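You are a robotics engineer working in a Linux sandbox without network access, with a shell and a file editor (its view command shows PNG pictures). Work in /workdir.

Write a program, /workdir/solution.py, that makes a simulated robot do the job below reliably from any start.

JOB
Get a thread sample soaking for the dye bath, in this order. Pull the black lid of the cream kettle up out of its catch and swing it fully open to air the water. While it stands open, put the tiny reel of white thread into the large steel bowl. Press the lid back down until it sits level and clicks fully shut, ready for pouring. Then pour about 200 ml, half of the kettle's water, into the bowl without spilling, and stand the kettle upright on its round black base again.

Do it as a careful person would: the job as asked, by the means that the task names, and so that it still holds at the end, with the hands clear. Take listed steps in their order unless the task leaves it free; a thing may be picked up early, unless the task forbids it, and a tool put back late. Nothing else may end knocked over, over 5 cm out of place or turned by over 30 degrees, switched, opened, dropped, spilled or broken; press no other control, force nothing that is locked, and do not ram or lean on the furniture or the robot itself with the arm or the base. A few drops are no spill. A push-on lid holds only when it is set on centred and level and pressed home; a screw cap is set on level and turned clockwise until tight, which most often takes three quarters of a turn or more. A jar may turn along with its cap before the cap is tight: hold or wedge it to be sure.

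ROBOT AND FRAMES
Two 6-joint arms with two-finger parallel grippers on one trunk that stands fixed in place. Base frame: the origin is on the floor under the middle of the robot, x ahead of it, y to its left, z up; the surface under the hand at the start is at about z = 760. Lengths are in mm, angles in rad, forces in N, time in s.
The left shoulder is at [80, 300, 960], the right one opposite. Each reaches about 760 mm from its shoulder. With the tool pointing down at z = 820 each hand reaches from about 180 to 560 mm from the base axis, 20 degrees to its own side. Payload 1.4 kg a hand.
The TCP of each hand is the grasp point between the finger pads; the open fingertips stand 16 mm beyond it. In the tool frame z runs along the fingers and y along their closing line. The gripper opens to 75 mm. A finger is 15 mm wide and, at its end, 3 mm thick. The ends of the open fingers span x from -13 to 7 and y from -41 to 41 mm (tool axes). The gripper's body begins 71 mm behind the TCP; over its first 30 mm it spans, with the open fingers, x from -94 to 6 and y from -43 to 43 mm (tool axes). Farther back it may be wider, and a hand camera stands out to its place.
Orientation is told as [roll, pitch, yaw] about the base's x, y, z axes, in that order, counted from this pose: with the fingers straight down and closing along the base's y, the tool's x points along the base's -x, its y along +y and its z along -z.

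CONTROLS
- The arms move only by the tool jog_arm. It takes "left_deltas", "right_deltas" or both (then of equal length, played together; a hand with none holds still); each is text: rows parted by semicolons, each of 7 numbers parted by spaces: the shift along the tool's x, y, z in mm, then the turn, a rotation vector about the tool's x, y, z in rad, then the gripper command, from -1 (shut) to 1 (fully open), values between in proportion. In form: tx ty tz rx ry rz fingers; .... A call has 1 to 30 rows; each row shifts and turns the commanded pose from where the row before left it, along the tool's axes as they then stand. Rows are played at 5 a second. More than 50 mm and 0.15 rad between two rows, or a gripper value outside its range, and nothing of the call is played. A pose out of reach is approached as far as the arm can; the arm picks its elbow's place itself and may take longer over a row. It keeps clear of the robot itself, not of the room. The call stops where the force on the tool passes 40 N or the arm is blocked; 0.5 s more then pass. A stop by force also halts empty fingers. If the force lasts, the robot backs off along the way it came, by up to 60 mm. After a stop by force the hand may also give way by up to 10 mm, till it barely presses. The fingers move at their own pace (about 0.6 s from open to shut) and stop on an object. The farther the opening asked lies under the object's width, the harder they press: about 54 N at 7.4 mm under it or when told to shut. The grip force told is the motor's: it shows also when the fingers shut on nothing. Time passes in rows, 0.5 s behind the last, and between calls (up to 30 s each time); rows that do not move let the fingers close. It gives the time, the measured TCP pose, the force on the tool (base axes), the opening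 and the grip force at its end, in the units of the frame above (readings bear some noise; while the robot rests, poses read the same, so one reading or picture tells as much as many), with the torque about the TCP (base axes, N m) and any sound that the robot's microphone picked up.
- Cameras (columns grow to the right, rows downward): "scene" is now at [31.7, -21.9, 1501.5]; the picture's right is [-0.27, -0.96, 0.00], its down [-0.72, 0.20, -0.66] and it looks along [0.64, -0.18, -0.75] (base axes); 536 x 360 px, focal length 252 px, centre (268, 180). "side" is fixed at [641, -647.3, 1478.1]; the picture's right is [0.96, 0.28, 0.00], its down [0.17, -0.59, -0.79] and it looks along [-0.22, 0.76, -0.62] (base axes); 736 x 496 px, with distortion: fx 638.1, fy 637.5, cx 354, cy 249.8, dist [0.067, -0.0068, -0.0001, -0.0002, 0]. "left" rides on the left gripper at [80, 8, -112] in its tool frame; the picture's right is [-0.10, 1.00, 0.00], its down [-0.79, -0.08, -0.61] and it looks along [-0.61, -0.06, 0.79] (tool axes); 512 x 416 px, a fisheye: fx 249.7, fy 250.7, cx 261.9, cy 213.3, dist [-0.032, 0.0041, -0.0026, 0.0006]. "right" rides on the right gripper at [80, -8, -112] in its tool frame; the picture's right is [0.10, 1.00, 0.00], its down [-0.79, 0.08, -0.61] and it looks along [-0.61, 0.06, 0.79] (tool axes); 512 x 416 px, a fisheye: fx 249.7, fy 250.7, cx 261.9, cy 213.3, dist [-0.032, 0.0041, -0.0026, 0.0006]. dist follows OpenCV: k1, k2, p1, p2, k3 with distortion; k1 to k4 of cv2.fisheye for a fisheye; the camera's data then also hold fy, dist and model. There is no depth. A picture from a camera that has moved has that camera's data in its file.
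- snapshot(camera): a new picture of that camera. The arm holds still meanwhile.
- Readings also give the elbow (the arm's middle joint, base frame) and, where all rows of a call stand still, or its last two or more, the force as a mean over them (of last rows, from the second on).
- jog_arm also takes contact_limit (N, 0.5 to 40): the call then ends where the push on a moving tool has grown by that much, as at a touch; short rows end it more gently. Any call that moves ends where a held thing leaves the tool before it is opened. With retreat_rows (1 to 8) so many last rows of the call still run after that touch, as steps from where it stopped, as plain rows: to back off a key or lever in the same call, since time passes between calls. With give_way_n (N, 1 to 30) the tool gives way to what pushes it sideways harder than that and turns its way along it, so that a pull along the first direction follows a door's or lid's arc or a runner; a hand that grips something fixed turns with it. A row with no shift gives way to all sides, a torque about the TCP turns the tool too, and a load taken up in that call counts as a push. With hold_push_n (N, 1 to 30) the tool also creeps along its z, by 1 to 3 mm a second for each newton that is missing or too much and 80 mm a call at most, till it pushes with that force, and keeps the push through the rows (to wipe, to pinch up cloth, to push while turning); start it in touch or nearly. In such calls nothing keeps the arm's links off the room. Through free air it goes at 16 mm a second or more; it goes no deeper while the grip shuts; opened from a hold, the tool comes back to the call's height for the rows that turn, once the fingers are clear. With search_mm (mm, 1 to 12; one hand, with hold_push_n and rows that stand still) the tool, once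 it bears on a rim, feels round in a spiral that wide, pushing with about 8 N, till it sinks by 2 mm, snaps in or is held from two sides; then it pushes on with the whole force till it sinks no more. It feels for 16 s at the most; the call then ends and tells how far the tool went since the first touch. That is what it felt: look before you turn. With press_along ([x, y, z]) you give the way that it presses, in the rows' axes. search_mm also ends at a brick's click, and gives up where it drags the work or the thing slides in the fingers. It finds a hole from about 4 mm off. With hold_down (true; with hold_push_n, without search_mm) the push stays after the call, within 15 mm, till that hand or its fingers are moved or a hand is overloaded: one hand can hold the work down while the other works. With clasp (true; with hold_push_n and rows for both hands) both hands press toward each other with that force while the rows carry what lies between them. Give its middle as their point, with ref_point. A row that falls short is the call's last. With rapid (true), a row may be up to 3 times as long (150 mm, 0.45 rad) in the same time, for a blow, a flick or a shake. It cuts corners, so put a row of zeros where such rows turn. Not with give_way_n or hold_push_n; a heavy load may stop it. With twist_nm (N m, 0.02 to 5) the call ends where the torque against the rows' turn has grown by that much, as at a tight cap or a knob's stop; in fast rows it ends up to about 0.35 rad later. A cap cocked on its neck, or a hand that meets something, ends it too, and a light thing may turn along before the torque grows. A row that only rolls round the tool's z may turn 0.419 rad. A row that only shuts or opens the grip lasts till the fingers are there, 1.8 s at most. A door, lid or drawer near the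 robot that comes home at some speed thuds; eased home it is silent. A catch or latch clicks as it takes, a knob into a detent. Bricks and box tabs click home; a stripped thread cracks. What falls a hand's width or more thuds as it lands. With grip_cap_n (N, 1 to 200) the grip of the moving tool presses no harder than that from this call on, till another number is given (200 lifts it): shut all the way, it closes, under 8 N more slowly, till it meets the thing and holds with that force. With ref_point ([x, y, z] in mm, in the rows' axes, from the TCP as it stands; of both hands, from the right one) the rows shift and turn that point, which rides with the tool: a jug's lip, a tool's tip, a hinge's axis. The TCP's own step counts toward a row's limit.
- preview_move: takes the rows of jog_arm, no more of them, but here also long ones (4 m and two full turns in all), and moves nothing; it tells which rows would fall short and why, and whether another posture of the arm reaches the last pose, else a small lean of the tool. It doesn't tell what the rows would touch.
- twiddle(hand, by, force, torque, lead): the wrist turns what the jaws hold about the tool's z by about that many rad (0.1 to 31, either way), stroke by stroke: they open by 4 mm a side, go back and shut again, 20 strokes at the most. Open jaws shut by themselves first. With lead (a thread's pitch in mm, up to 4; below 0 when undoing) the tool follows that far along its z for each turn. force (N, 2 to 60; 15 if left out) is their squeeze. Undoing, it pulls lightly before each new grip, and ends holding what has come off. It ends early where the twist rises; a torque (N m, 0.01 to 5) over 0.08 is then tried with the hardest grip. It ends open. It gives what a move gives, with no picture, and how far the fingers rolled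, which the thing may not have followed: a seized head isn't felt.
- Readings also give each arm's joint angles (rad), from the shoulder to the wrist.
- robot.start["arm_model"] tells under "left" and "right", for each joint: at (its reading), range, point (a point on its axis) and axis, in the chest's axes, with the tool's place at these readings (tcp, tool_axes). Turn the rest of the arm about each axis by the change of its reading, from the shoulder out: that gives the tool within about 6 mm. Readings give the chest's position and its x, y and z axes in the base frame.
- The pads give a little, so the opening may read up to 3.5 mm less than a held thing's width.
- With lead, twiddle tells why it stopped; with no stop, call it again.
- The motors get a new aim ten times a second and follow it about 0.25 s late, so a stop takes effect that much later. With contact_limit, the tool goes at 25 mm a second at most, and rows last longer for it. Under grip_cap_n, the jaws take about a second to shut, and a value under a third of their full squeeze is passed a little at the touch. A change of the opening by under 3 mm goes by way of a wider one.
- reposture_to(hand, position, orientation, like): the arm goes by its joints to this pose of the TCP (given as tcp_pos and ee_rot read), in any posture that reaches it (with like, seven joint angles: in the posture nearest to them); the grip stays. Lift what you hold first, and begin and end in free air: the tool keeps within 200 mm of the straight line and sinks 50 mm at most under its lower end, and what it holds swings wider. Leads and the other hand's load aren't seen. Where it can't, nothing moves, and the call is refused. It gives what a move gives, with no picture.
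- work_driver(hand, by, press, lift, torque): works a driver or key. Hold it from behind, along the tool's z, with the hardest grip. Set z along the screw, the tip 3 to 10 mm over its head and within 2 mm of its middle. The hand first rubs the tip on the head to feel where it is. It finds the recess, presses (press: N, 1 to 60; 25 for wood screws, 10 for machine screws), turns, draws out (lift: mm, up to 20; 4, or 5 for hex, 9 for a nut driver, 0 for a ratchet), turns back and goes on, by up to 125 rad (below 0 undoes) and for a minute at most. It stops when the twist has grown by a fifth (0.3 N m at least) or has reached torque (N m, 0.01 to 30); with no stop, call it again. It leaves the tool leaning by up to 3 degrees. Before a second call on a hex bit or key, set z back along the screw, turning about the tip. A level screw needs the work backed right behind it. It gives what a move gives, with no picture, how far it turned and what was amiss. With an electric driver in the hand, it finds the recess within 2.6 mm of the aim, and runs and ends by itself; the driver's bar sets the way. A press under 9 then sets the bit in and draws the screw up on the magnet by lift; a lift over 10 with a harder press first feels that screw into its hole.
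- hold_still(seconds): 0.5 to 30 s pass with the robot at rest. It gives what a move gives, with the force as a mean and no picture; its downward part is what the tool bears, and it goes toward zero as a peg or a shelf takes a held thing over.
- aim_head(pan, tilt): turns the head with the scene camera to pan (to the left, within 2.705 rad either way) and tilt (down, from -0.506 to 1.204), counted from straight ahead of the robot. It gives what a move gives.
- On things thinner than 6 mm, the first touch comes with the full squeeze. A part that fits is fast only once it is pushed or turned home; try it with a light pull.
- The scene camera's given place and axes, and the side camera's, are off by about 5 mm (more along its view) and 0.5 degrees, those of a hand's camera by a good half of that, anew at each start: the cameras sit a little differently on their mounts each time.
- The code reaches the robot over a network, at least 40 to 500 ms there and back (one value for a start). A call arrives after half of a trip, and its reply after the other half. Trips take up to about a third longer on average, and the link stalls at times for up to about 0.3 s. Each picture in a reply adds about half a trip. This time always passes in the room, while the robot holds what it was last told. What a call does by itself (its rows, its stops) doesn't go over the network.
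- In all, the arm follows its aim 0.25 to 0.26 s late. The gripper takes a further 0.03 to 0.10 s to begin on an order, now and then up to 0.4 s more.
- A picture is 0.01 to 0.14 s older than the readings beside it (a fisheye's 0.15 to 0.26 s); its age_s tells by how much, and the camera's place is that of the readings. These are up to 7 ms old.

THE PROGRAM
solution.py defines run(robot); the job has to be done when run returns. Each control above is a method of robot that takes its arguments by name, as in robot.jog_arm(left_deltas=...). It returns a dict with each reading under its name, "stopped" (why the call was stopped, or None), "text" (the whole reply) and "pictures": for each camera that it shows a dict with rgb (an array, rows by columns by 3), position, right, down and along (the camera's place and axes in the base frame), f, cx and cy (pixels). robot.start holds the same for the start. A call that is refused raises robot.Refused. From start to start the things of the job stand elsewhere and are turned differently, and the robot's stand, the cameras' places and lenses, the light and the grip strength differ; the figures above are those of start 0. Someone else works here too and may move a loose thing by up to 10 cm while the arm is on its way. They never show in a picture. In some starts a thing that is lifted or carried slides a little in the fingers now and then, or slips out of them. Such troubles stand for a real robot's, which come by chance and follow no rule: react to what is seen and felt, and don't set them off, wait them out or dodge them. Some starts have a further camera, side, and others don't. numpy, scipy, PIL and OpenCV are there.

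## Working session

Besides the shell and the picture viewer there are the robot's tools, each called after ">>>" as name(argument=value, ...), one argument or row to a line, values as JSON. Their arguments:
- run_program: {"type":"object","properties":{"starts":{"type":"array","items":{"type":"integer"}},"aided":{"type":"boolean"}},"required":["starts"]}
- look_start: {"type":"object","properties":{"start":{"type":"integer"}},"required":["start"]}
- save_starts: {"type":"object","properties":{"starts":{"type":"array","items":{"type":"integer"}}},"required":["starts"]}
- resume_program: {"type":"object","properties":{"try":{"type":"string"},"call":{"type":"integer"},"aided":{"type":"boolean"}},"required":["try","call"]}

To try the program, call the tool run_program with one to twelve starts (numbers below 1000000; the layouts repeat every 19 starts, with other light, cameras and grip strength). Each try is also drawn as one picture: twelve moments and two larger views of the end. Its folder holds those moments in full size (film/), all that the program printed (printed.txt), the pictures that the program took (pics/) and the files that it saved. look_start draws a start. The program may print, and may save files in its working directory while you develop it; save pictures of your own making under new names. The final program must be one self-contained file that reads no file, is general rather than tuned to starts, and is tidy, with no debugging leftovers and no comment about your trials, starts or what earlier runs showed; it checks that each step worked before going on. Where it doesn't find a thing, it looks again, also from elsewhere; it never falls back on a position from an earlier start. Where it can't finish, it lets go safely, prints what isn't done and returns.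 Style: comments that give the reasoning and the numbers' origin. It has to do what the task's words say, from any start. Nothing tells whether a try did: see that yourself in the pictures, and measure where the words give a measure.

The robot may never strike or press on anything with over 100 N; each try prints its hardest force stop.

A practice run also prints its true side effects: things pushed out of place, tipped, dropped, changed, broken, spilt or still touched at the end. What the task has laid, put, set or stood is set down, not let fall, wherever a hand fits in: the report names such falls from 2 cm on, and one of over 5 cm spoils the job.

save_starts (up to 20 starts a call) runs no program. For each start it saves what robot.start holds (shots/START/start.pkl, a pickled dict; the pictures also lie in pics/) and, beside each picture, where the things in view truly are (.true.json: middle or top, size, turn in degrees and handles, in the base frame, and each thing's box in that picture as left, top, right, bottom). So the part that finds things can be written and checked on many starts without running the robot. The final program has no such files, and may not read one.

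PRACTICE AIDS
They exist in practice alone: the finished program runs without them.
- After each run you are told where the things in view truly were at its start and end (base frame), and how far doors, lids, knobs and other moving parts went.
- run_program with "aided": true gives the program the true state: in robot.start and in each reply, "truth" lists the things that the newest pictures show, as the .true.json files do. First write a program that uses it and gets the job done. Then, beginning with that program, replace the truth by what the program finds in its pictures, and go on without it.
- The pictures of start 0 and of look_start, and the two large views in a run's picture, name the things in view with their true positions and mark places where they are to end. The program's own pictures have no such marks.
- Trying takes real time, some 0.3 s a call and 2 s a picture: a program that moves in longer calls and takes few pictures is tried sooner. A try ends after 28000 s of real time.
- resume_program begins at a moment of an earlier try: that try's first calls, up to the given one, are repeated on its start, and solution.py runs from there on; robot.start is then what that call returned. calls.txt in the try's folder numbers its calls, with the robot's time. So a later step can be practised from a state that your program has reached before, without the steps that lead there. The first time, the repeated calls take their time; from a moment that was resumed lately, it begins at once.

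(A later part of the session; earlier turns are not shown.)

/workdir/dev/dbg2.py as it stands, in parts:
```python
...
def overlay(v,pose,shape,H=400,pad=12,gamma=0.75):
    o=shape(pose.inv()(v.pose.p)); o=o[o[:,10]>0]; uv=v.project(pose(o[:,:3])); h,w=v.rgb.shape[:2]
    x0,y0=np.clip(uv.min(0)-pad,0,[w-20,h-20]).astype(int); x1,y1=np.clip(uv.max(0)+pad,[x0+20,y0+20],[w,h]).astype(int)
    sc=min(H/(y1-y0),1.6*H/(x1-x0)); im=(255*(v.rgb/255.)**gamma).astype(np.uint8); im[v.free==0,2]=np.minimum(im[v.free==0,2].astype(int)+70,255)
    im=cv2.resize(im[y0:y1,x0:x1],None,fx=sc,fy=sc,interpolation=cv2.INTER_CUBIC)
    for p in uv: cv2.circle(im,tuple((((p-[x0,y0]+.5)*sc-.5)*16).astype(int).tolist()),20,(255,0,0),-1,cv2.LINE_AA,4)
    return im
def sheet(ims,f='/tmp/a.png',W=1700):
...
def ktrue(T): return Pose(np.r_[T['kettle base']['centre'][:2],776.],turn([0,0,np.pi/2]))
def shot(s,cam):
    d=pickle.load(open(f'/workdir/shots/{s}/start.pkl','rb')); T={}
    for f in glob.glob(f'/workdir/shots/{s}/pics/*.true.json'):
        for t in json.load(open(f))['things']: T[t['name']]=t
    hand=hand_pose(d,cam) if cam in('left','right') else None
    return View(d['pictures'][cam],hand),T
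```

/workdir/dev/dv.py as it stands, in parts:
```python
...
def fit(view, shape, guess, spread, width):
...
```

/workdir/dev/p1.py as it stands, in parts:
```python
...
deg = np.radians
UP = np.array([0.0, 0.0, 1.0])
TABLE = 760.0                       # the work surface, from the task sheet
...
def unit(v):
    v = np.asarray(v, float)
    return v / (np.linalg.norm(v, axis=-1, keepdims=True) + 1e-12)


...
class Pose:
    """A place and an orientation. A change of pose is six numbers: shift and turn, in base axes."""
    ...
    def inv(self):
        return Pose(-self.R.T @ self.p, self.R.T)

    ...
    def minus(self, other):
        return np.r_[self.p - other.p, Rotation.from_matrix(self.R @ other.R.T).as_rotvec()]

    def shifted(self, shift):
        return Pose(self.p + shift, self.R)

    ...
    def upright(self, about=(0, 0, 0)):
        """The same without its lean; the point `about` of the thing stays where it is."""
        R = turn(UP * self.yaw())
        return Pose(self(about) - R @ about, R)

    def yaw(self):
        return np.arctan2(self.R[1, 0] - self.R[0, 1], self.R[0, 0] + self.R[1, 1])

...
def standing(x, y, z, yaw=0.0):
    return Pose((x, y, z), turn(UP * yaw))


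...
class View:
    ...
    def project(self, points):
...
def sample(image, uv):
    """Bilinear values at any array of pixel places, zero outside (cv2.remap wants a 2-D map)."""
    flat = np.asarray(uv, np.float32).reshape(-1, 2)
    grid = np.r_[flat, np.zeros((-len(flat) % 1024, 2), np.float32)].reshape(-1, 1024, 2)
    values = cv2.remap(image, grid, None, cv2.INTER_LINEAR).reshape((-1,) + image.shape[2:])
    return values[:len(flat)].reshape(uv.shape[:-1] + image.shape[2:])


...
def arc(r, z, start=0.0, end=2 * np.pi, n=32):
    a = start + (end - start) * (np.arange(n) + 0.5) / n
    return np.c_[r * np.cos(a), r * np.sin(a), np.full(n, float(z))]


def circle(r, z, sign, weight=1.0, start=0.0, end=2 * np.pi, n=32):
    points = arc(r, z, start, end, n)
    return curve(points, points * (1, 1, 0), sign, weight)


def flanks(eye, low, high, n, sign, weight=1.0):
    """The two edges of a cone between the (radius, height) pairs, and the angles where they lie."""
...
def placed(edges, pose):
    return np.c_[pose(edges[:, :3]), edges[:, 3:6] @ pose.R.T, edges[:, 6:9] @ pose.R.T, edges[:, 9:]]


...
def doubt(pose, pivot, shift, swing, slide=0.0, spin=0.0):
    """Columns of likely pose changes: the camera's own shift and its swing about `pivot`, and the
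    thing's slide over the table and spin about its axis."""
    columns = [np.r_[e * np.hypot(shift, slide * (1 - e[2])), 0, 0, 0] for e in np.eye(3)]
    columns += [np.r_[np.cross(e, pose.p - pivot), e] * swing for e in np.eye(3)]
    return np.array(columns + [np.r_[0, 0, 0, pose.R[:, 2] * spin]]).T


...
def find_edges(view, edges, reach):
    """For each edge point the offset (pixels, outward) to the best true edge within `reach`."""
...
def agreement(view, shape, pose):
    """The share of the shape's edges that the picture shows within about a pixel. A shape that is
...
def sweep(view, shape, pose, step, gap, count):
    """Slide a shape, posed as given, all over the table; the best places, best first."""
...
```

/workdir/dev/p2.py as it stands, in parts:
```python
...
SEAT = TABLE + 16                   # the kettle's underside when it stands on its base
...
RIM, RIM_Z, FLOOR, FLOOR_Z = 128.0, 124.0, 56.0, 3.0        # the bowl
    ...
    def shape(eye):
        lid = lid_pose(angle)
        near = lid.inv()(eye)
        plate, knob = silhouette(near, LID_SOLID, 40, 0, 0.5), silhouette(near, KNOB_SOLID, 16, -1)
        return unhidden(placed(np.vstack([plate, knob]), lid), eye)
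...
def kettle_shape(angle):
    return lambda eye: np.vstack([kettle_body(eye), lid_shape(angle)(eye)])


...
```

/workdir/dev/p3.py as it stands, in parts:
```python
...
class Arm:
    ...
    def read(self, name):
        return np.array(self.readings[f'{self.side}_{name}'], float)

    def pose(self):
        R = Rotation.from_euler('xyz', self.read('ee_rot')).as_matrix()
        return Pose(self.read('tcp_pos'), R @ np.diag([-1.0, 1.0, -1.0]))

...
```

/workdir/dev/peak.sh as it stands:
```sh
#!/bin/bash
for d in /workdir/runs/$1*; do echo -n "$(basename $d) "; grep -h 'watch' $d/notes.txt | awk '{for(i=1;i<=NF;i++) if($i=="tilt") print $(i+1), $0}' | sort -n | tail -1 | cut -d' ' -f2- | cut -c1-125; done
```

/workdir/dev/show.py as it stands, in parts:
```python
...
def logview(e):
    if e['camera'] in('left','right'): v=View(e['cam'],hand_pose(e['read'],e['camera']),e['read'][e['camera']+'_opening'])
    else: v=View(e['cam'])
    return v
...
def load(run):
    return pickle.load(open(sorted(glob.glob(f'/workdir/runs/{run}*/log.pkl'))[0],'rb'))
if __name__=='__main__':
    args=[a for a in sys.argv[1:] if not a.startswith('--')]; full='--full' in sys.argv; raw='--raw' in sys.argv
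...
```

>>> run_program(
  starts=[13,12,10],
  aided=true,
)

```text
start 13: the program ran to its end; ended at 88 s after 75 calls; force stops 0; side effects: spilled 127 ml or g; something was spilt; picture: runs/018_start13/film.png
truly, at the start (base frame, mm): kettle lid middle [561.0, -143.0, 975.0], turned to -0.0 degrees (shut 0.0, open 82.0); thread spool middle [390.0, 99.0, 781.0], turned 139.0 degrees; dye bowl middle [571.0, 143.0, 822.0], turned 178.0 degrees; kettle middle [560.0, -171.0, 874.0], turned -90.0 degrees; kettle switch middle [463.0, -195.0, 798.0], turned to 0.0 degrees (shut 0.0, open 14.0); kettle plug middle [540.0, -380.0, 781.0], turned -90.0 degrees; kettle base cord middle [569.0, -268.0, 769.0]; kettle base middle [560.0, -140.0, 771.0], turned -90.0 degrees; ball winder core middle [740.0, -180.0, 807.0], turned -90.0 degrees; ball winder core middle [800.0, -260.0, 807.0], turned -90.0 degrees; taut yarn hank middle [676.0, 600.0, 813.0], turned -90.0 degrees; ball winder crank middle [660.0, -620.0, 823.0], turned to 0.0 degrees (shut 0.0, open 360.0)
truly, at the end (base frame, mm): kettle lid middle [561.0, -144.0, 975.0], turned to -0.0 degrees (shut 0.0, open 82.0); thread spool middle [390.0, 99.0, 781.0], turned 139.0 degrees; dye bowl middle [571.0, 143.0, 822.0], turned 178.0 degrees; kettle middle [560.0, -172.0, 874.0], turned -91.0 degrees; kettle switch middle [463.0, -194.0, 798.0], turned to 0.0 degrees (shut 0.0, open 14.0); kettle base cord middle [569.0, -268.0, 769.0]; kettle plug middle [540.0, -380.0, 781.0], turned -90.0 degrees; kettle base middle [560.0, -140.0, 771.0], turned -90.0 degrees; ball winder core middle [740.0, -180.0, 807.0], turned -90.0 degrees; ball winder core middle [800.0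, -260.0, 807.0], turned -90.0 degrees; ball winder crank middle [660.0, -620.0, 823.0], turned to 0.0 degrees (shut 0.0, open 360.0); empty spool middle [800.0, -40.0, 811.0], turned -90.0 degrees; full spool middle [870.0, -110.0, 811.0], turned -90.0 degrees
truly, parts that move: kettle lid turns from 0 (shut) to 82 (open) degrees: -0 at the start, -0 to -0 on the way, -0 at the end; kettle switch turns from 0 (shut) to 14 (open) degrees: 0 at the start, 0 to 0 on the way, 0 at the end; ball winder crank turns from 0 (shut) to 360 (open) degrees: 0 at the start, 0 to 0 on the way, 0 at the end; ball winder chuck turns from 0 (shut) to 360 (open) degrees: 0 at the start, 0 to 0 on the way, 0 at the end; spool winder run key slides from 0 (shut) to 2 (open) mm: -0 at the start, -0 to -0 on the way, -0 at the end

start 12: the program ran to its end; ended at 85 s after 79 calls; force stops 0; side effects: spilled 186 ml or g; something was spilt; picture: runs/018_start12/film.png
truly, at the start (base frame, mm): kettle lid middle [561.0, -143.0, 975.0], turned to -0.0 degrees (shut 0.0, open 82.0); thread spool middle [412.0, 253.0, 781.0], turned 74.0 degrees; dye bowl middle [590.0, 125.0, 822.0], turned 174.0 degrees; kettle middle [560.0, -171.0, 874.0], turned -90.0 degrees; kettle switch middle [463.0, -195.0, 798.0], turned to 0.0 degrees (shut 0.0, open 14.0); kettle plug middle [540.0, -380.0, 781.0], turned -90.0 degrees; kettle base cord middle [569.0, -268.0, 769.0]; kettle base middle [560.0, -140.0, 771.0], turned -90.0 degrees; ball winder core middle [740.0, -180.0, 807.0], turned -90.0 degrees; ball winder core middle [800.0, -260.0, 807.0], turned -90.0 degrees; taut yarn hank middle [676.0, 600.0, 813.0], turned -90.0 degrees; ball winder crank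 middle [660.0, -620.0, 823.0], turned to 0.0 degrees (shut 0.0, open 360.0)
truly, at the end (base frame, mm): kettle lid middle [563.0, -145.0, 975.0], turned to -0.0 degrees (shut 0.0, open 82.0); thread spool middle [412.0, 253.0, 781.0], turned 74.0 degrees; dye bowl middle [590.0, 125.0, 822.0], turned 174.0 degrees; kettle middle [563.0, -173.0, 874.0], turned -90.0 degrees; kettle switch middle [466.0, -196.0, 798.0], turned to 0.0 degrees (shut 0.0, open 14.0); kettle base cord middle [569.0, -268.0, 769.0]; kettle plug middle [540.0, -380.0, 781.0], turned -90.0 degrees; kettle base middle [560.0, -140.0, 771.0], turned -90.0 degrees; ball winder core middle [740.0, -180.0, 807.0], turned -90.0 degrees; ball winder core middle [800.0, -260.0, 807.0], turned -90.0 degrees; ball winder crank middle [660.0, -620.0, 823.0], turned to 0.0 degrees (shut 0.0, open 360.0); empty spool middle [800.0, -40.0, 811.0], turned -90.0 degrees
truly, parts that move: kettle lid turns from 0 (shut) to 82 (open) degrees: -0 at the start, -0 to -0 on the way, -0 at the end; kettle switch turns from 0 (shut) to 14 (open) degrees: 0 at the start, 0 to 0 on the way, 0 at the end; ball winder crank turns from 0 (shut) to 360 (open) degrees: 0 at the start, 0 to 0 on the way, 0 at the end; ball winder chuck turns from 0 (shut) to 360 (open) degrees: 0 at the start, 0 to 0 on the way, 0 at the end

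start 10: the program ran to its end; ended at 89 s after 82 calls; force stops 0; side effects: spilled 226 ml or g; something was spilt; picture: runs/018_start10/film.png
truly, at the start (base frame, mm): kettle lid middle [561.0, -143.0, 975.0], turned to -0.0 degrees (shut 0.0, open 82.0); thread spool middle [387.0, 154.0, 781.0], turned -9.0 degrees; dye bowl middle [571.0, 110.0, 822.0], turned -96.0 degrees; kettle middle [560.0, -171.0, 874.0], turned -90.0 degrees; kettle switch middle [463.0, -195.0, 798.0], turned to 0.0 degrees (shut 0.0, open 14.0); kettle plug middle [540.0, -380.0, 781.0], turned -90.0 degrees; kettle base cord middle [569.0, -268.0, 769.0]; kettle base middle [560.0, -140.0, 771.0], turned -90.0 degrees; ball winder core middle [740.0, -180.0, 807.0], turned -90.0 degrees; ball winder core middle [800.0, -260.0, 807.0], turned -90.0 degrees; ball winder crank middle [660.0, -620.0, 823.0], turned to 0.0 degrees (shut 0.0, open 360.0); taut yarn hank middle [676.0, 600.0, 813.0], turned -90.0 degrees
truly, at the end (base frame, mm): kettle lid middle [563.0, -143.0, 975.0], turned to -0.0 degrees (shut 0.0, open 82.0); thread spool middle [387.0, 154.0, 781.0], turned -9.0 degrees; dye bowl middle [571.0, 110.0, 822.0], turned -96.0 degrees; kettle middle [562.0, -171.0, 874.0], turned -91.0 degrees; kettle switch middle [465.0, -194.0, 798.0], turned to 0.0 degrees (shut 0.0, open 14.0); kettle base cord middle [569.0, -268.0, 769.0]; kettle plug middle [540.0, -380.0, 781.0], turned -90.0 degrees; kettle base middle [560.0, -140.0, 771.0], turned -90.0 degrees; ball winder core middle [740.0, -180.0, 807.0], turned -90.0 degrees; ball winder core middle [800.0, -260.0, 807.0], turned -90.0 degrees; ball winder crank middle [660.0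, -620.0, 823.0], turned to 0.0 degrees (shut 0.0, open 360.0); empty spool middle [800.0, -40.0, 811.0], turned -90.0 degrees
truly, parts that move: kettle lid turns from 0 (shut) to 82 (open) degrees: -0 at the start, -0 to -0 on the way, -0 at the end; kettle switch turns from 0 (shut) to 14 (open) degrees: 0 at the start, 0 to 0 on the way, 0 at the end; ball winder crank turns from 0 (shut) to 360 (open) degrees: 0 at the start, 0 to 0 on the way, 0 at the end; ball winder chuck turns from 0 (shut) to 360 (open) degrees: 0 at the start, 0 to 0 on the way, 0 at the end
```

```bash
cd /workdir/dev; ./peak.sh 018; for s in 13 12 10; do grep watch ../runs/018_start$s/notes.txt | awk '{for(i=1;i<=NF;i++) if($i=="tilt") if ($(i+1)>72) printf "%s:%s/%s ", $2, $(i+1), $(i+3)}'; echo; done
```

```text
018_start10 #48 t=51 watch 0.71 true [ 553.  -292.7  972.5] tilt 84.19 lean -0.2 | fit-true [7.7 1.2 3.4] [-0.8  0.2  0.7] | err [-0.6 -0
018_start12 #45 t=48 watch 0.69 true [ 578.7 -282.9  966.1] tilt 81.93 lean 0.1 | fit-true [-11.   -0.4   4.2] [-2.1  0.  -2.5] | err [ 0
018_start13 #41 t=47 watch 0.73 true [ 552.9 -265.7  960.2] tilt 79.75 lean -0.4 | fit-true [ 8.3 -2.   2.2] [-1.7  0.6  0.1] | err [-0.7
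t=41:75.40/-0.5 t=43:76.66/-0.9 t=45:78.12/-0.4 t=47:79.75/-0.4 t=57:79.41/-0.3 t=59:74.65/-0.5 
t=37:72.34/0.3 t=39:75.72/-0.3 t=41:76.64/-0.6 t=43:77.61/0.0 t=45:79.26/-0.3 t=46:81.32/0.5 t=48:81.93/0.1 t=58:81.75/-0.0 t=60:74.38/-0.7 
t=38:72.24/0.2 t=40:74.85/-1.0 t=42:76.73/-0.5 t=44:78.28/-0.6 t=46:79.38/-0.3 t=47:80.84/0.1 t=49:82.35/-0.5 t=51:84.19/-0.2 t=60:83.63/-0.3 t=62:74.39/-1.1 
```

```bash
cd /workdir/dev; ./show.py 018_start12 45 47 018_start13 41 018_start10 48 --H=480
```

```text
(no output)
```

View /tmp/a.png

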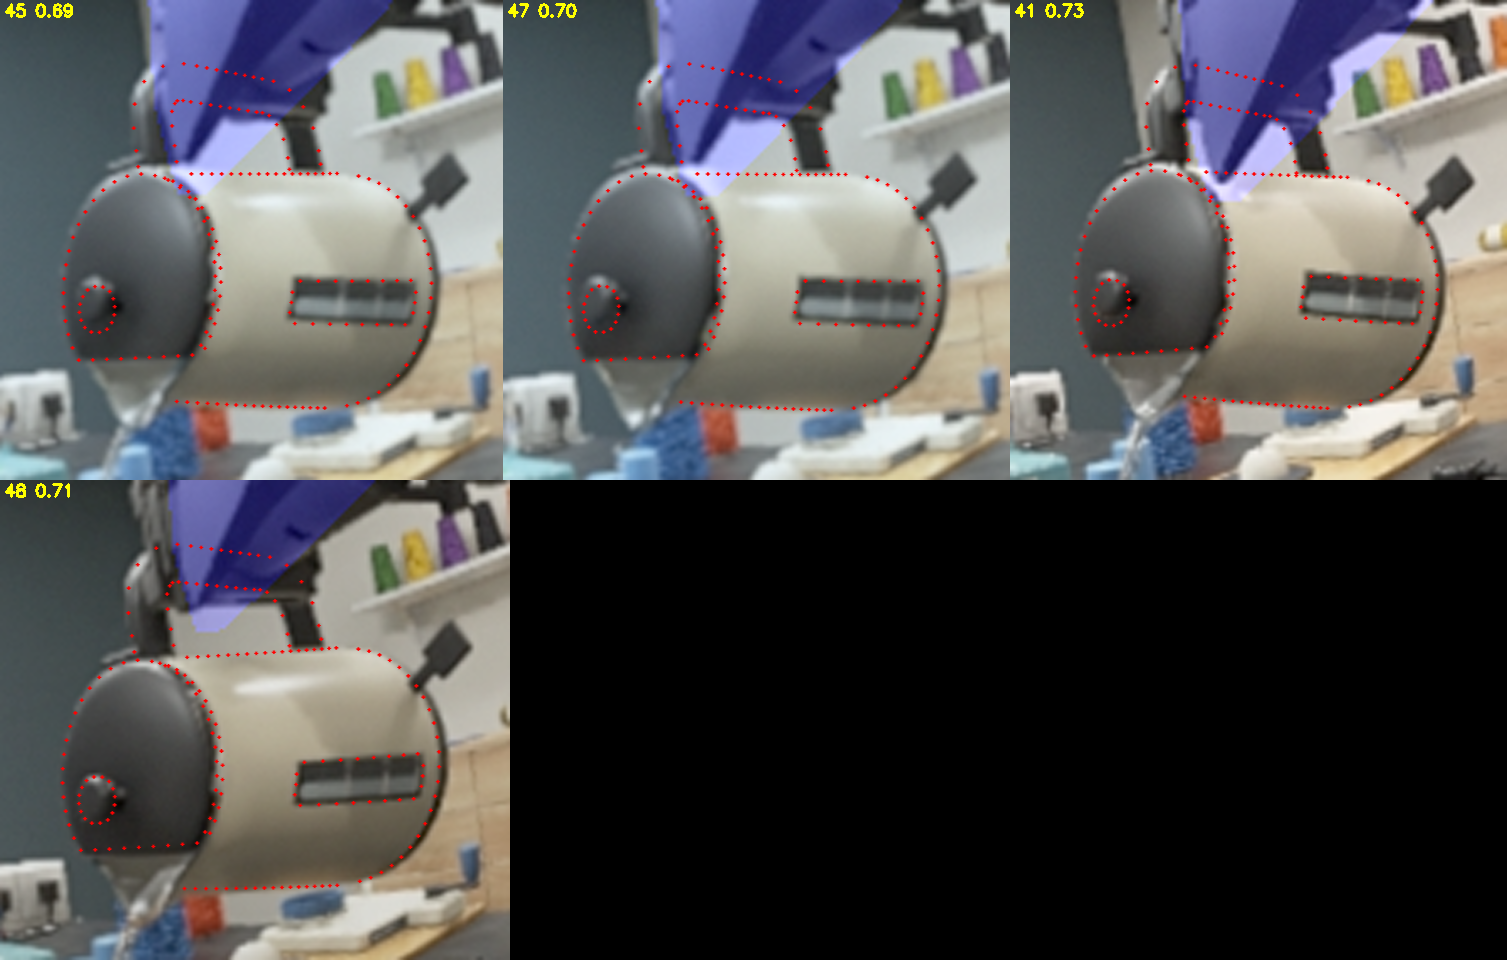

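```bash
cd /workdir/dev; cat > t12.py <<'EOF'
import sys; sys.argv=['x']
exec(open('show.py').read().split("if __name__")[0])
def base_shape(eye):
    _,(a0,a1)=flanks(eye,(89.5,0),(89.5,20),2,0)
    return np.vstack([circle(88.5,23,0,n=48),circle(80,16,0,0.5,a1,a0+2*np.pi,24),circle(89.5,0,-1,1,a0,a1,24)])
ims=[]
for run,n in (('017_start13',32),('017_start12',32),('017_start10',32),('017_start1/',32),('016',35)):
    L={e['n']:e for e in pickle.load(open(glob.glob(f'/workdir/runs/{run}*/log.pkl'.replace('/*','') if run.endswith('/') else f'/workdir/runs/{run}*/log.pkl')[0],'rb'))}
    n=min(k for k in L if k>=n); e=L[n]; v=logview(e); v.pose=Pose(*e['fits'][0]['view'])
    first=[f for k in sorted(L) if L[k]['camera']=='left' for f in L[k]['fits']][2]
    g=standing(*first['pose'][0][:2],TABLE)
    p,s=fit(v,base_shape,g,doubt(g,v.pivot,1,.003,10),5); print(run,s,p.minus(g))
    ims+=[overlay(v,g,lambda e:base_shape(e)[::3],330)[::-1,::-1]]
sheet(ims)
EOF
python3 t12.py
```

```text
017_start13 0.8763765739313539 [ 8.3 -6.6  0.5 -0.   0.   0. ]
017_start12 0.8516436541574582 [ 7.4 -8.4  0.4 -0.   0.   0. ]
017_start10 0.8235701660073167 [ 7.6 -6.7  0.8 -0.   0.   0. ]
017_start1/ 0.7930124372648899 [ 6.6 -6.5  0.9 -0.   0.   0. ]
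016 0.8991301577502139 [ 7.3 -7.6  1.3 -0.  -0.   0. ]
```

View /tmp/a.png

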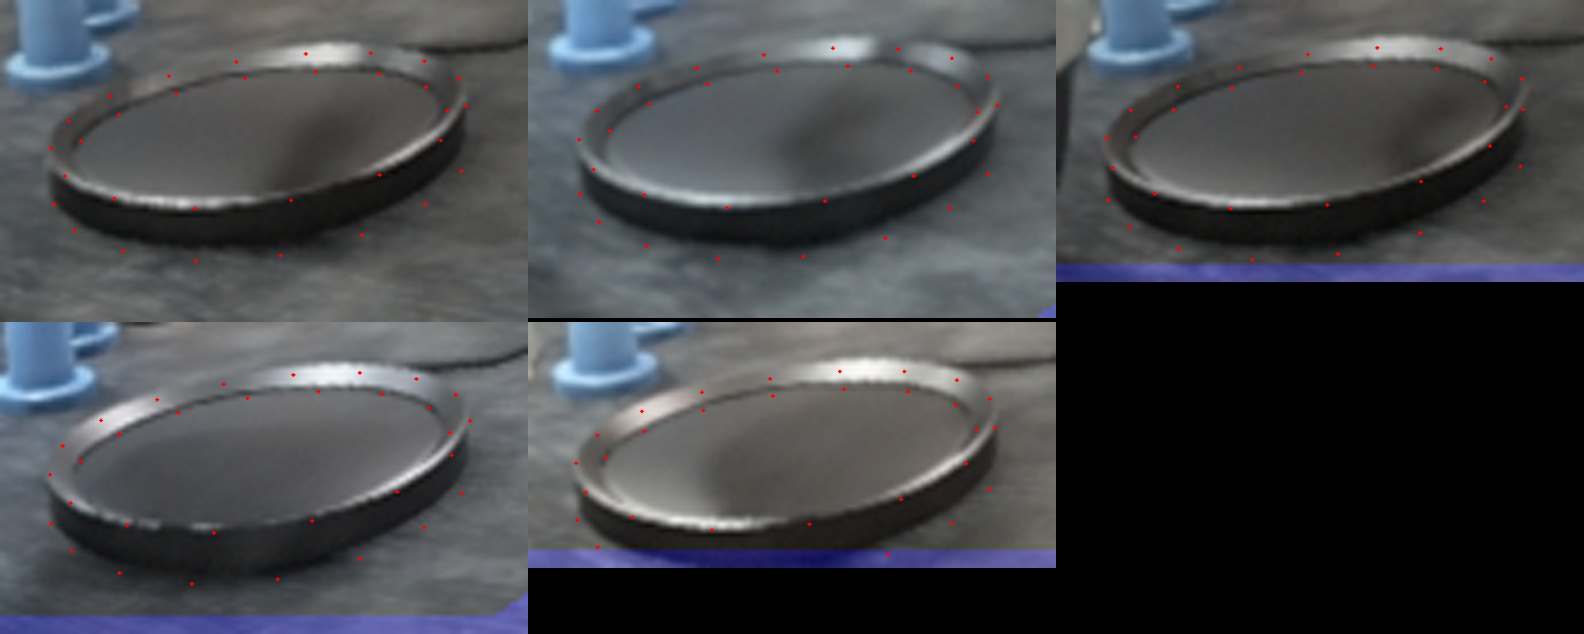

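```bash
cd /workdir/dev; cat > t12.py <<'EOF'
import sys; sys.argv=['x']
exec(open('show.py').read().split("if __name__")[0])
def parts(eye,P):
    _,(a0,a1)=flanks(eye,(89.5,0),(89.5,20),2,0)
    return [circle(P[0],P[1],0,1,a1,a0+2*np.pi,20),circle(P[2],P[3],-1,1,a1+.2,a0+2*np.pi-.2,16),circle(P[4],P[5],1,1,a0,a1,20),circle(P[6],P[7],-1,1,a0,a1,20)]
P=np.array([88.5,26,80,19,89,23,88,6.]); D=[]
for f in sorted(glob.glob('/workdir/runs/01[678]*/log.pkl')):
    L={e['n']:e for e in pickle.load(open(f,'rb'))}
    n=min(k for k in L if k>=32); e=L[n]; v=logview(e); v.pose=Pose(*e['fits'][0]['view'])
    first=[f for k in sorted(L) if L[k]['camera']=='left' for f in L[k]['fits']][2]
    D.append((v,standing(*first['pose'][0][:2],TABLE)))
for it in range(6):
    for j in range(4):
        A=[];b=[]
        for v,g in D:
            ed=placed(parts(g.inv()(v.pose.p),P)[j],g); uv,nrm,off,st,_=find_edges(v,ed,2.5)
            J=np.stack([((v.project(ed[:,:3]+d)-uv)*nrm).sum(1) for d in (unit(ed[:,6:9]),UP)],1); w=st/(1+off**2)
            A.append(J*w[:,None]); b.append(off*w)
        A=np.vstack(A+[.5*np.eye(2)]);b=np.r_[np.concatenate(b),0,0]; P[2*j:2*j+2]+=np.linalg.lstsq(A,b,rcond=None)[0]
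print(P)
sh=lambda eye: np.vstack(parts(eye,P))
for v,g in D:
    g2=g.shifted((40,-50,0))
    p,s=fit(v,sh,g,doubt(g,v.pivot,1,.003,10),5); p2,s2=fit(v,sh,g2,doubt(g,v.pivot,1,.003,40),5); print(round(s,2),p.minus(g)[:3],round(s2,2),p2.minus(g)[:3])
EOF
python3 t12.py
cat > t13.py <<'EOF'
exec(open('p1.py').read()+open('p2.py').read())
from dbg2 import *
import time
def white_spots(view, hiders, count):
    x, y = np.meshgrid(np.arange(200, 700, 3.0), np.arange(-300, 560, 3.0))
    places = np.stack([x, y, np.full_like(x, TABLE + 20)], -1).reshape(-1, 3)
    white = view.log.min(2)
    uv, size = view.project(places), view.focal[0] / np.linalg.norm(places - view.pose.p, axis=1)
    ring = uv[:, None] + arc(40, 0, n=12)[:, :2] * size[:, None, None]
    score = sample(cv2.GaussianBlur(white, (0, 0), 2), uv) - np.sort(sample(cv2.GaussianBlur(white, (0, 0), 1), ring), 1)[:, -4]
    free = view.free.copy()
    for solid in hiders:
        cv2.fillConvexPoly(free, cv2.convexHull(view.project(solid).astype(np.int32)), 0)
    score *= sample(free, uv)
    spots = []
    for _ in range(count):
        spots.append((places[score.argmax()], score.max()))
        score[np.linalg.norm(places - spots[-1][0], axis=1) < 50] = 0
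    return spots
for s in range(19):
    v,T=shot(s,'scene'); t=time.time(); out=[]
    res=[]
    for p in sweep(v,kettle_round,standing(0,0,SEAT),10,3,3):
        p,sc=fit(v,kettle_round,p,doubt(p,v.pivot,4,.006,8),9)
        res.append((sc,p))
    ys=[(agreement(v,kettle_shape(0),p@standing(0,0,0,a)),i,a) for i,(sc,p) in enumerate(res) for a in deg(np.arange(0,360,6))]
    _,i,a=max(ys); g=standing(*res[i][1].p[:2],SEAT,a+res[i][1].yaw()); k,sc=fit(v,kettle_shape(0),g,doubt(g,v.pivot,4,.006,4,.08),9)
    out+=[k.upright(UP*100).p-ktrue(T).p,round(np.degrees(k.yaw()),1),round(sc,2),np.array([r[0] for r in res])*10]
    b=standing(*T['dye bowl']['centre'][:2],TABLE)
    sp=white_spots(v,[b(np.vstack([arc(RIM,RIM_Z),arc(FLOOR,0)])),k(np.vstack([arc(80,0),arc(62,200)]))],3)
    out+=['|',[(int(np.linalg.norm(p-T['thread spool']['centre'])),round(float(q),2)) for p,q in sp]]
    print(s,*out,round(time.time()-t,1),flush=True)
EOF
python3 t13.py
```

```text
[86.2 28.3 79.  21.  89.1 24.4 87.4  4.5]
0.81 [0.3 0.  0.3] 0.81 [ 0.4 -0.1  0.2]
0.88 [0.5 1.3 0.2] 0.88 [0.6 1.2 0.1]
0.89 [0.5 0.3 0.4] 0.89 [0.6 0.2 0.3]
0.9 [0.4 0.1 0.1] 0.9 [0.5 0.  0. ]
0.91 [0.8 1.7 0.2] 0.91 [0.9 1.6 0.1]
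0.89 [0.1 1.1 0.4] 0.88 [0.2 1.  0.3]
0.9 [0.6 0.4 0.1] 0.9 [0.7 0.3 0.1]
0.92 [ 0.8  1.1 -0.3] 0.92 [ 1.   1.  -0.4]
0 [2.7 9.  3.2] 90.6 0.9 [9.1 6.3 6.2] | [(357, 1.92), (175, 0.77), (313, 0.66)] 3.1
1 [-4.3 -7.8  9.3] 87.9 0.8 [7.  6.  5.5] | [(212, 0.72), (330, 0.68), (255, 0.44)] 2.6
2 [-6.4  4.9  6.5] 89.6 0.87 [8.8 5.8 6.5] | [(346, 0.84), (218, 0.81), (23, 0.78)] 2.8
3 [-10.4  -3.3   4.8] 89.7 0.87 [9.  4.6 5.4] | [(215, 0.7), (7, 0.5), (224, 0.4)] 3.0
4 [-4.  -8.5  4.4] 89.8 0.89 [9.  5.9 6.5] | [(15, 0.85), (426, 0.58), (241, 0.58)] 3.0
5 [-5.3 -0.7  8.8] 90.1 0.9 [8.4 5.7 6.2] | [(16, 0.84), (237, 0.59), (304, 0.48)] 3.0
6 [-10.4   5.5   2.4] 90.1 0.81 [9.1 5.1 5.8] | [(236, 0.81), (9, 0.7), (250, 0.63)] 2.7
7 [1.9 2.5 4. ] 89.3 0.9 [9.3 5.9 6.8] | [(359, 0.63), (300, 0.34), (383, 0.31)] 2.7
8 [-4.7  1.2  6.2] 90.0 0.89 [9.  5.9 5.9] | [(191, 0.64), (14, 0.62), (241, 0.46)] 3.1
9 [-13.    2.8   4.1] 90.2 0.89 [8.9 4.5 5.7] | [(8, 0.76), (198, 0.72), (324, 0.65)] 3.0
10 [-11.   -8.1   9.7] 89.9 0.87 [8.5 3.6 5.2] | [(14, 0.87), (218, 0.81), (419, 0.63)] 2.5
11 [-8.6  1.6  8.8] 89.6 0.86 [8.4 6.3 4.8] | [(21, 0.82), (256, 0.76), (430, 0.51)] 2.7
12 [-18.2  -0.7   9.3] 89.7 0.9 [8.6 5.  4.3] | [(321, 0.84), (190, 0.74), (9, 0.73)] 2.2
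13 [-5.7  2.4  3.4] 90.5 0.88 [8.9 5.3 4.9] | [(521, 0.93), (17, 0.78), (273, 0.63)] 2.4
14 [1.8 2.2 7. ] 89.6 0.89 [8.8 6.2 5.6] | [(340, 1.2), (254, 0.95), (22, 0.81)] 3.2
15 [-14.2  -2.7   4.4] 90.0 0.89 [8.8 5.8 4.8] | [(354, 0.73), (346, 0.73), (104, 0.67)] 3.0
16 [-14.7   4.2   7.1] 89.8 0.89 [8.9 5.5 6.6] | [(9, 0.68), (180, 0.64), (279, 0.37)] 3.2
17 [-8.9  9.5  1.5] 90.5 0.83 [8.8 6.1 3.6] | [(354, 0.84), (9, 0.79), (146, 0.77)] 2.5
18 [3.4 6.2 6.8] 90.4 0.87 [8.4 5.7 5.3] | [(238, 0.64), (22, 0.56), (314, 0.4)] 2.3
```

```bash
cd /workdir/dev; cat > t14.py <<'EOF'
exec(open('t13.py').read().split("for s in range(19)")[0])
ims=[]
for s in (0,1,7,14,15,18):
    v,T=shot(s,'scene'); k=ktrue(T); b=standing(*T['dye bowl']['centre'][:2],TABLE)
    sp=white_spots(v,[b(np.vstack([arc(RIM,RIM_Z),arc(FLOOR,0)])),k(np.vstack([arc(80,0),arc(62,200)]))],3)
    im=v.rgb.astype(np.uint8).copy()
    for p,q in sp: cv2.circle(im,tuple(v.project(p).astype(int).tolist()),12,(255,0,0),1)
    cv2.circle(im,tuple(v.project(T['thread spool']['centre']).astype(int).tolist()),16,(0,255,0),1)
    ims.append(cv2.resize(im[140:,:360],None,fx=1.55,fy=1.55,interpolation=cv2.INTER_CUBIC))
sheet(ims)
EOF
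python3 t14.py
```

```text
(no output)
```

View /tmp/a.png

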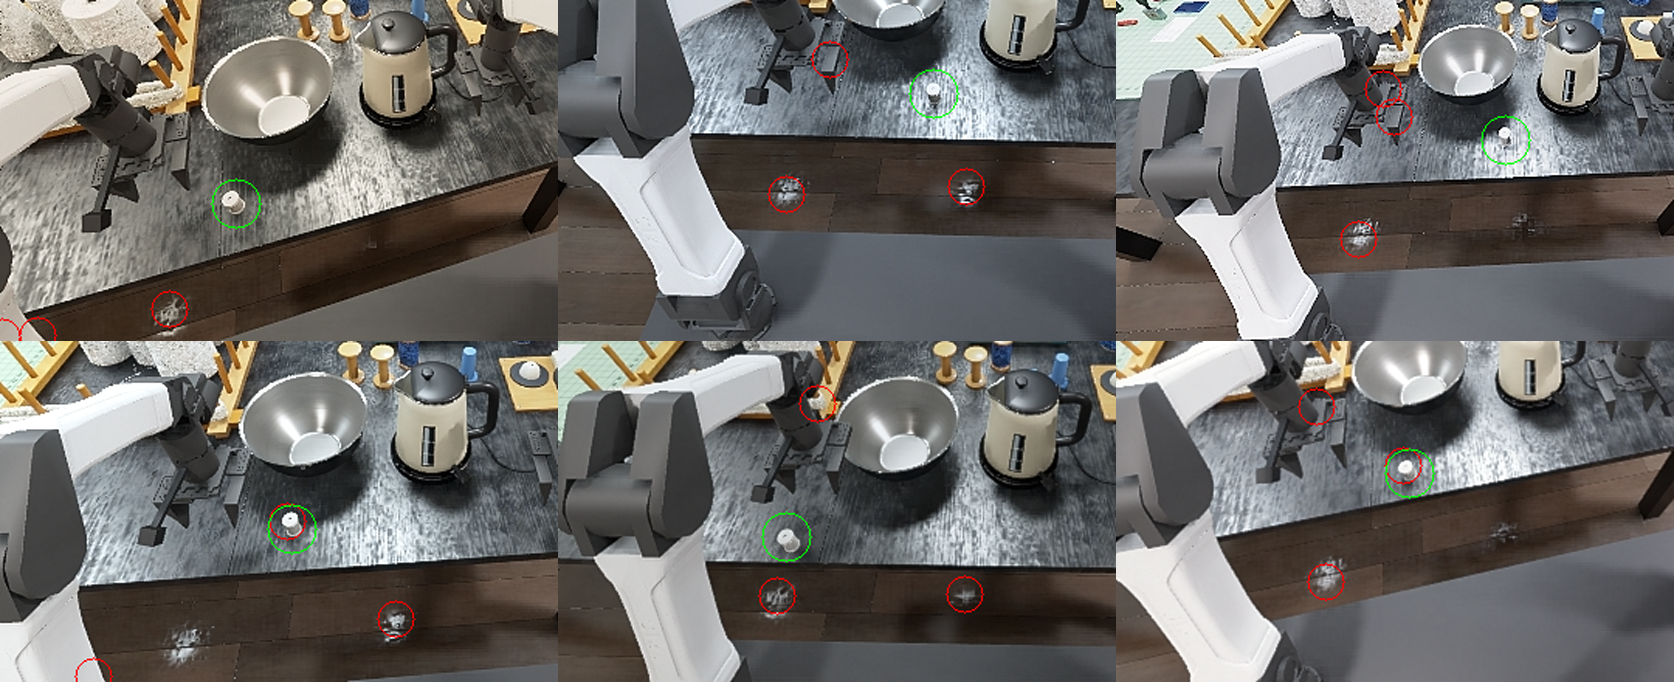

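```bash
cd /workdir/dev; cat > t15.py <<'EOF'
exec(open('p1.py').read()+open('p2.py').read())
from dbg2 import *
import sys
def white_spots(view, hiders, count,K=4,W=.5):
    x, y = np.meshgrid(np.arange(200, 720, 3.0), np.arange(-300, 560, 3.0))
    places = np.stack([x, y, np.full_like(x, TABLE + 30)], -1).reshape(-1, 3)
    white = view.rgb.min(2)
    uv, size = view.project(places), view.focal[0] / np.linalg.norm(places - view.pose.p, axis=1)
    ring = uv[:, None] + arc(42, 0, n=12)[:, :2] * size[:, None, None]
    core = cv2.GaussianBlur(cv2.erode(white, np.ones((K, K), np.uint8)), (0, 0), 1)
    score = sample(core, uv) - W*np.sort(sample(cv2.GaussianBlur(white, (0, 0), 1.5), ring), 1)[:, -3]
    free = view.free.copy()
    for solid in hiders:
        cv2.fillConvexPoly(free, cv2.convexHull(view.project(solid).astype(np.int32)), 0)
    score *= sample(free, ring).min(1)*0+sample(free, uv)*(sample(view.free,ring).min(1)>.9)
    spots = []
    for _ in range(count):
        spots.append((places[score.argmax()], score.max()))
        score[np.linalg.norm(places - spots[-1][0], axis=1) < 50] = 0
    return spots
for K,W in ((3,.5),(3,.7),(5,.5)):
  out=[]
  for s in range(19):
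    v,T=shot(s,'scene'); k=ktrue(T); b=standing(*T['dye bowl']['centre'][:2],TABLE)
    sp=white_spots(v,[b(np.vstack([arc(RIM,RIM_Z),arc(FLOOR,0)])),k(np.vstack([arc(80,0),arc(62,200)]))],3,K,W)
    out.append(f'{s}:'+','.join(f"{int(q)}{'*' if np.linalg.norm(p-T['thread spool']['centre'])<30 else ''}" for p,q in sp))
  print(K,W,*out)
EOF
python3 t15.py; ./show.py 008 22 25 007 --H=300 2>&1 | tail -1; python3 - <<'EOF'
import pickle,glob
for r in ('007','008','009'):
    L=pickle.load(open(glob.glob(f'/workdir/runs/{r}*/log.pkl')[0],'rb'))
    print(r,[(e['n'],e['camera'],[(f['name'],round(f['score'],2)) for f in e['fits']]) for e in L if e['n']<66])
EOF
```

```text
3 0.5 0:130*,98,93 1:116*,115,108 2:166*,115,115 3:98*,94,91 4:147*,114,108 5:141*,101,97 6:137*,118,114 7:117,111,110 8:119*,106,100 9:165*,110,109 10:147*,110,101 11:102*,96,91 12:139*,107,103 13:112,111*,110 14:151*,116,116 15:122*,110,101 16:134*,113,110 17:164*,110,108 18:162*,118,117
3 0.7 0:110*,73,58 1:79*,76,75 2:147*,76,76 3:78*,58,58 4:126*,71,65 5:123*,72,67 6:116*,76,72 7:80,71,71 8:97*,74,69 9:145*,79,70 10:132*,72,70 11:87*,61,60 12:120*,70,66 13:85*,73,67 14:132*,101,96 15:101*,94,62 16:113*,77,74 17:145*,88,82 18:137*,86,76
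5 0.5 0:83,80,75 1:103,102,98 2:135*,97,92 3:91,88,83 4:107,105*,99 5:103*,85,79 6:90,83,79 7:114,107,104 8:97,90,88 9:125*,107,102 10:102*,92,87 11:88,80,79 12:106,96*,96 13:111,102,99 14:105,102,98 15:101,92,88 16:109,99,96 17:118*,102,99 18:130*,114,112
KeyError: 25
007 [(6, 'right', []), (9, 'right', []), (19, 'right', []), (25, 'scene', []), (27, 'scene', []), (29, 'scene', []), (31, 'scene', []), (33, 'scene', []), (35, 'scene', []), (37, 'scene', []), (39, 'scene', []), (41, 'scene', []), (45, 'right', [])]
008 [(6, 'scene', []), (9, 'right', [('kettle_shape', np.float64(0.87))]), (11, 'right', [('kettle_shape', np.float64(0.83))]), (18, 'right', [('kettle_body', np.float64(0.85))]), (19, 'scene', []), (22, 'left', [('reel_shape', np.float64(0.87))]), (24, 'left', [('reel_shape', np.float64(0.82))]), (36, 'left', [('bowl_shape', np.float64(0.71))]), (38, 'left', [('bowl_shape', np.float64(0.54))])]
009 [(6, 'scene', []), (8, 'right', [('kettle_shape', np.float64(0.84))]), (11, 'right', [('kettle_shape', np.float64(0.83))]), (18, 'right', [('kettle_body', np.float64(0.86))]), (19, 'scene', []), (22, 'left', [('reel_shape', np.float64(0.87))]), (25, 'left', [('reel_shape', np.float64(0.77))]), (36, 'left', [('bowl_shape', np.float64(0.71))]), (39, 'left', [('bowl_shape', np.float64(0.57))]), (45, 'left', []), (49, 'right', [('kettle_shape', np.float64(0.78))]), (52, 'right', [('kettle_shape', np.float64(0.73))]), (63, 'right', [('kettle_body', np.float64(0.93))]), (65, 'left', [('kettle_shape', np.float64(0.84)), ('bowl_shape', np.float64(0.84))])]
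```

```bash
cd /workdir/dev; ./show.py 009 22 25 --H=380; cp /tmp/a.png /tmp/b.png; ./show.py 009 39 45 --full --raw --H=480; python3 -c "
import cv2,numpy as np
a=cv2.imread('/tmp/a.png');b=cv2.imread('/tmp/b.png');W=max(a.shape[1],b.shape[1]);p=lambda i:np.pad(i,((0,0),(0,W-i.shape[1]),(0,0)));cv2.imwrite('/tmp/a.png',np.vstack([p(b),p(a)]))"
```

```text
(no output)
```

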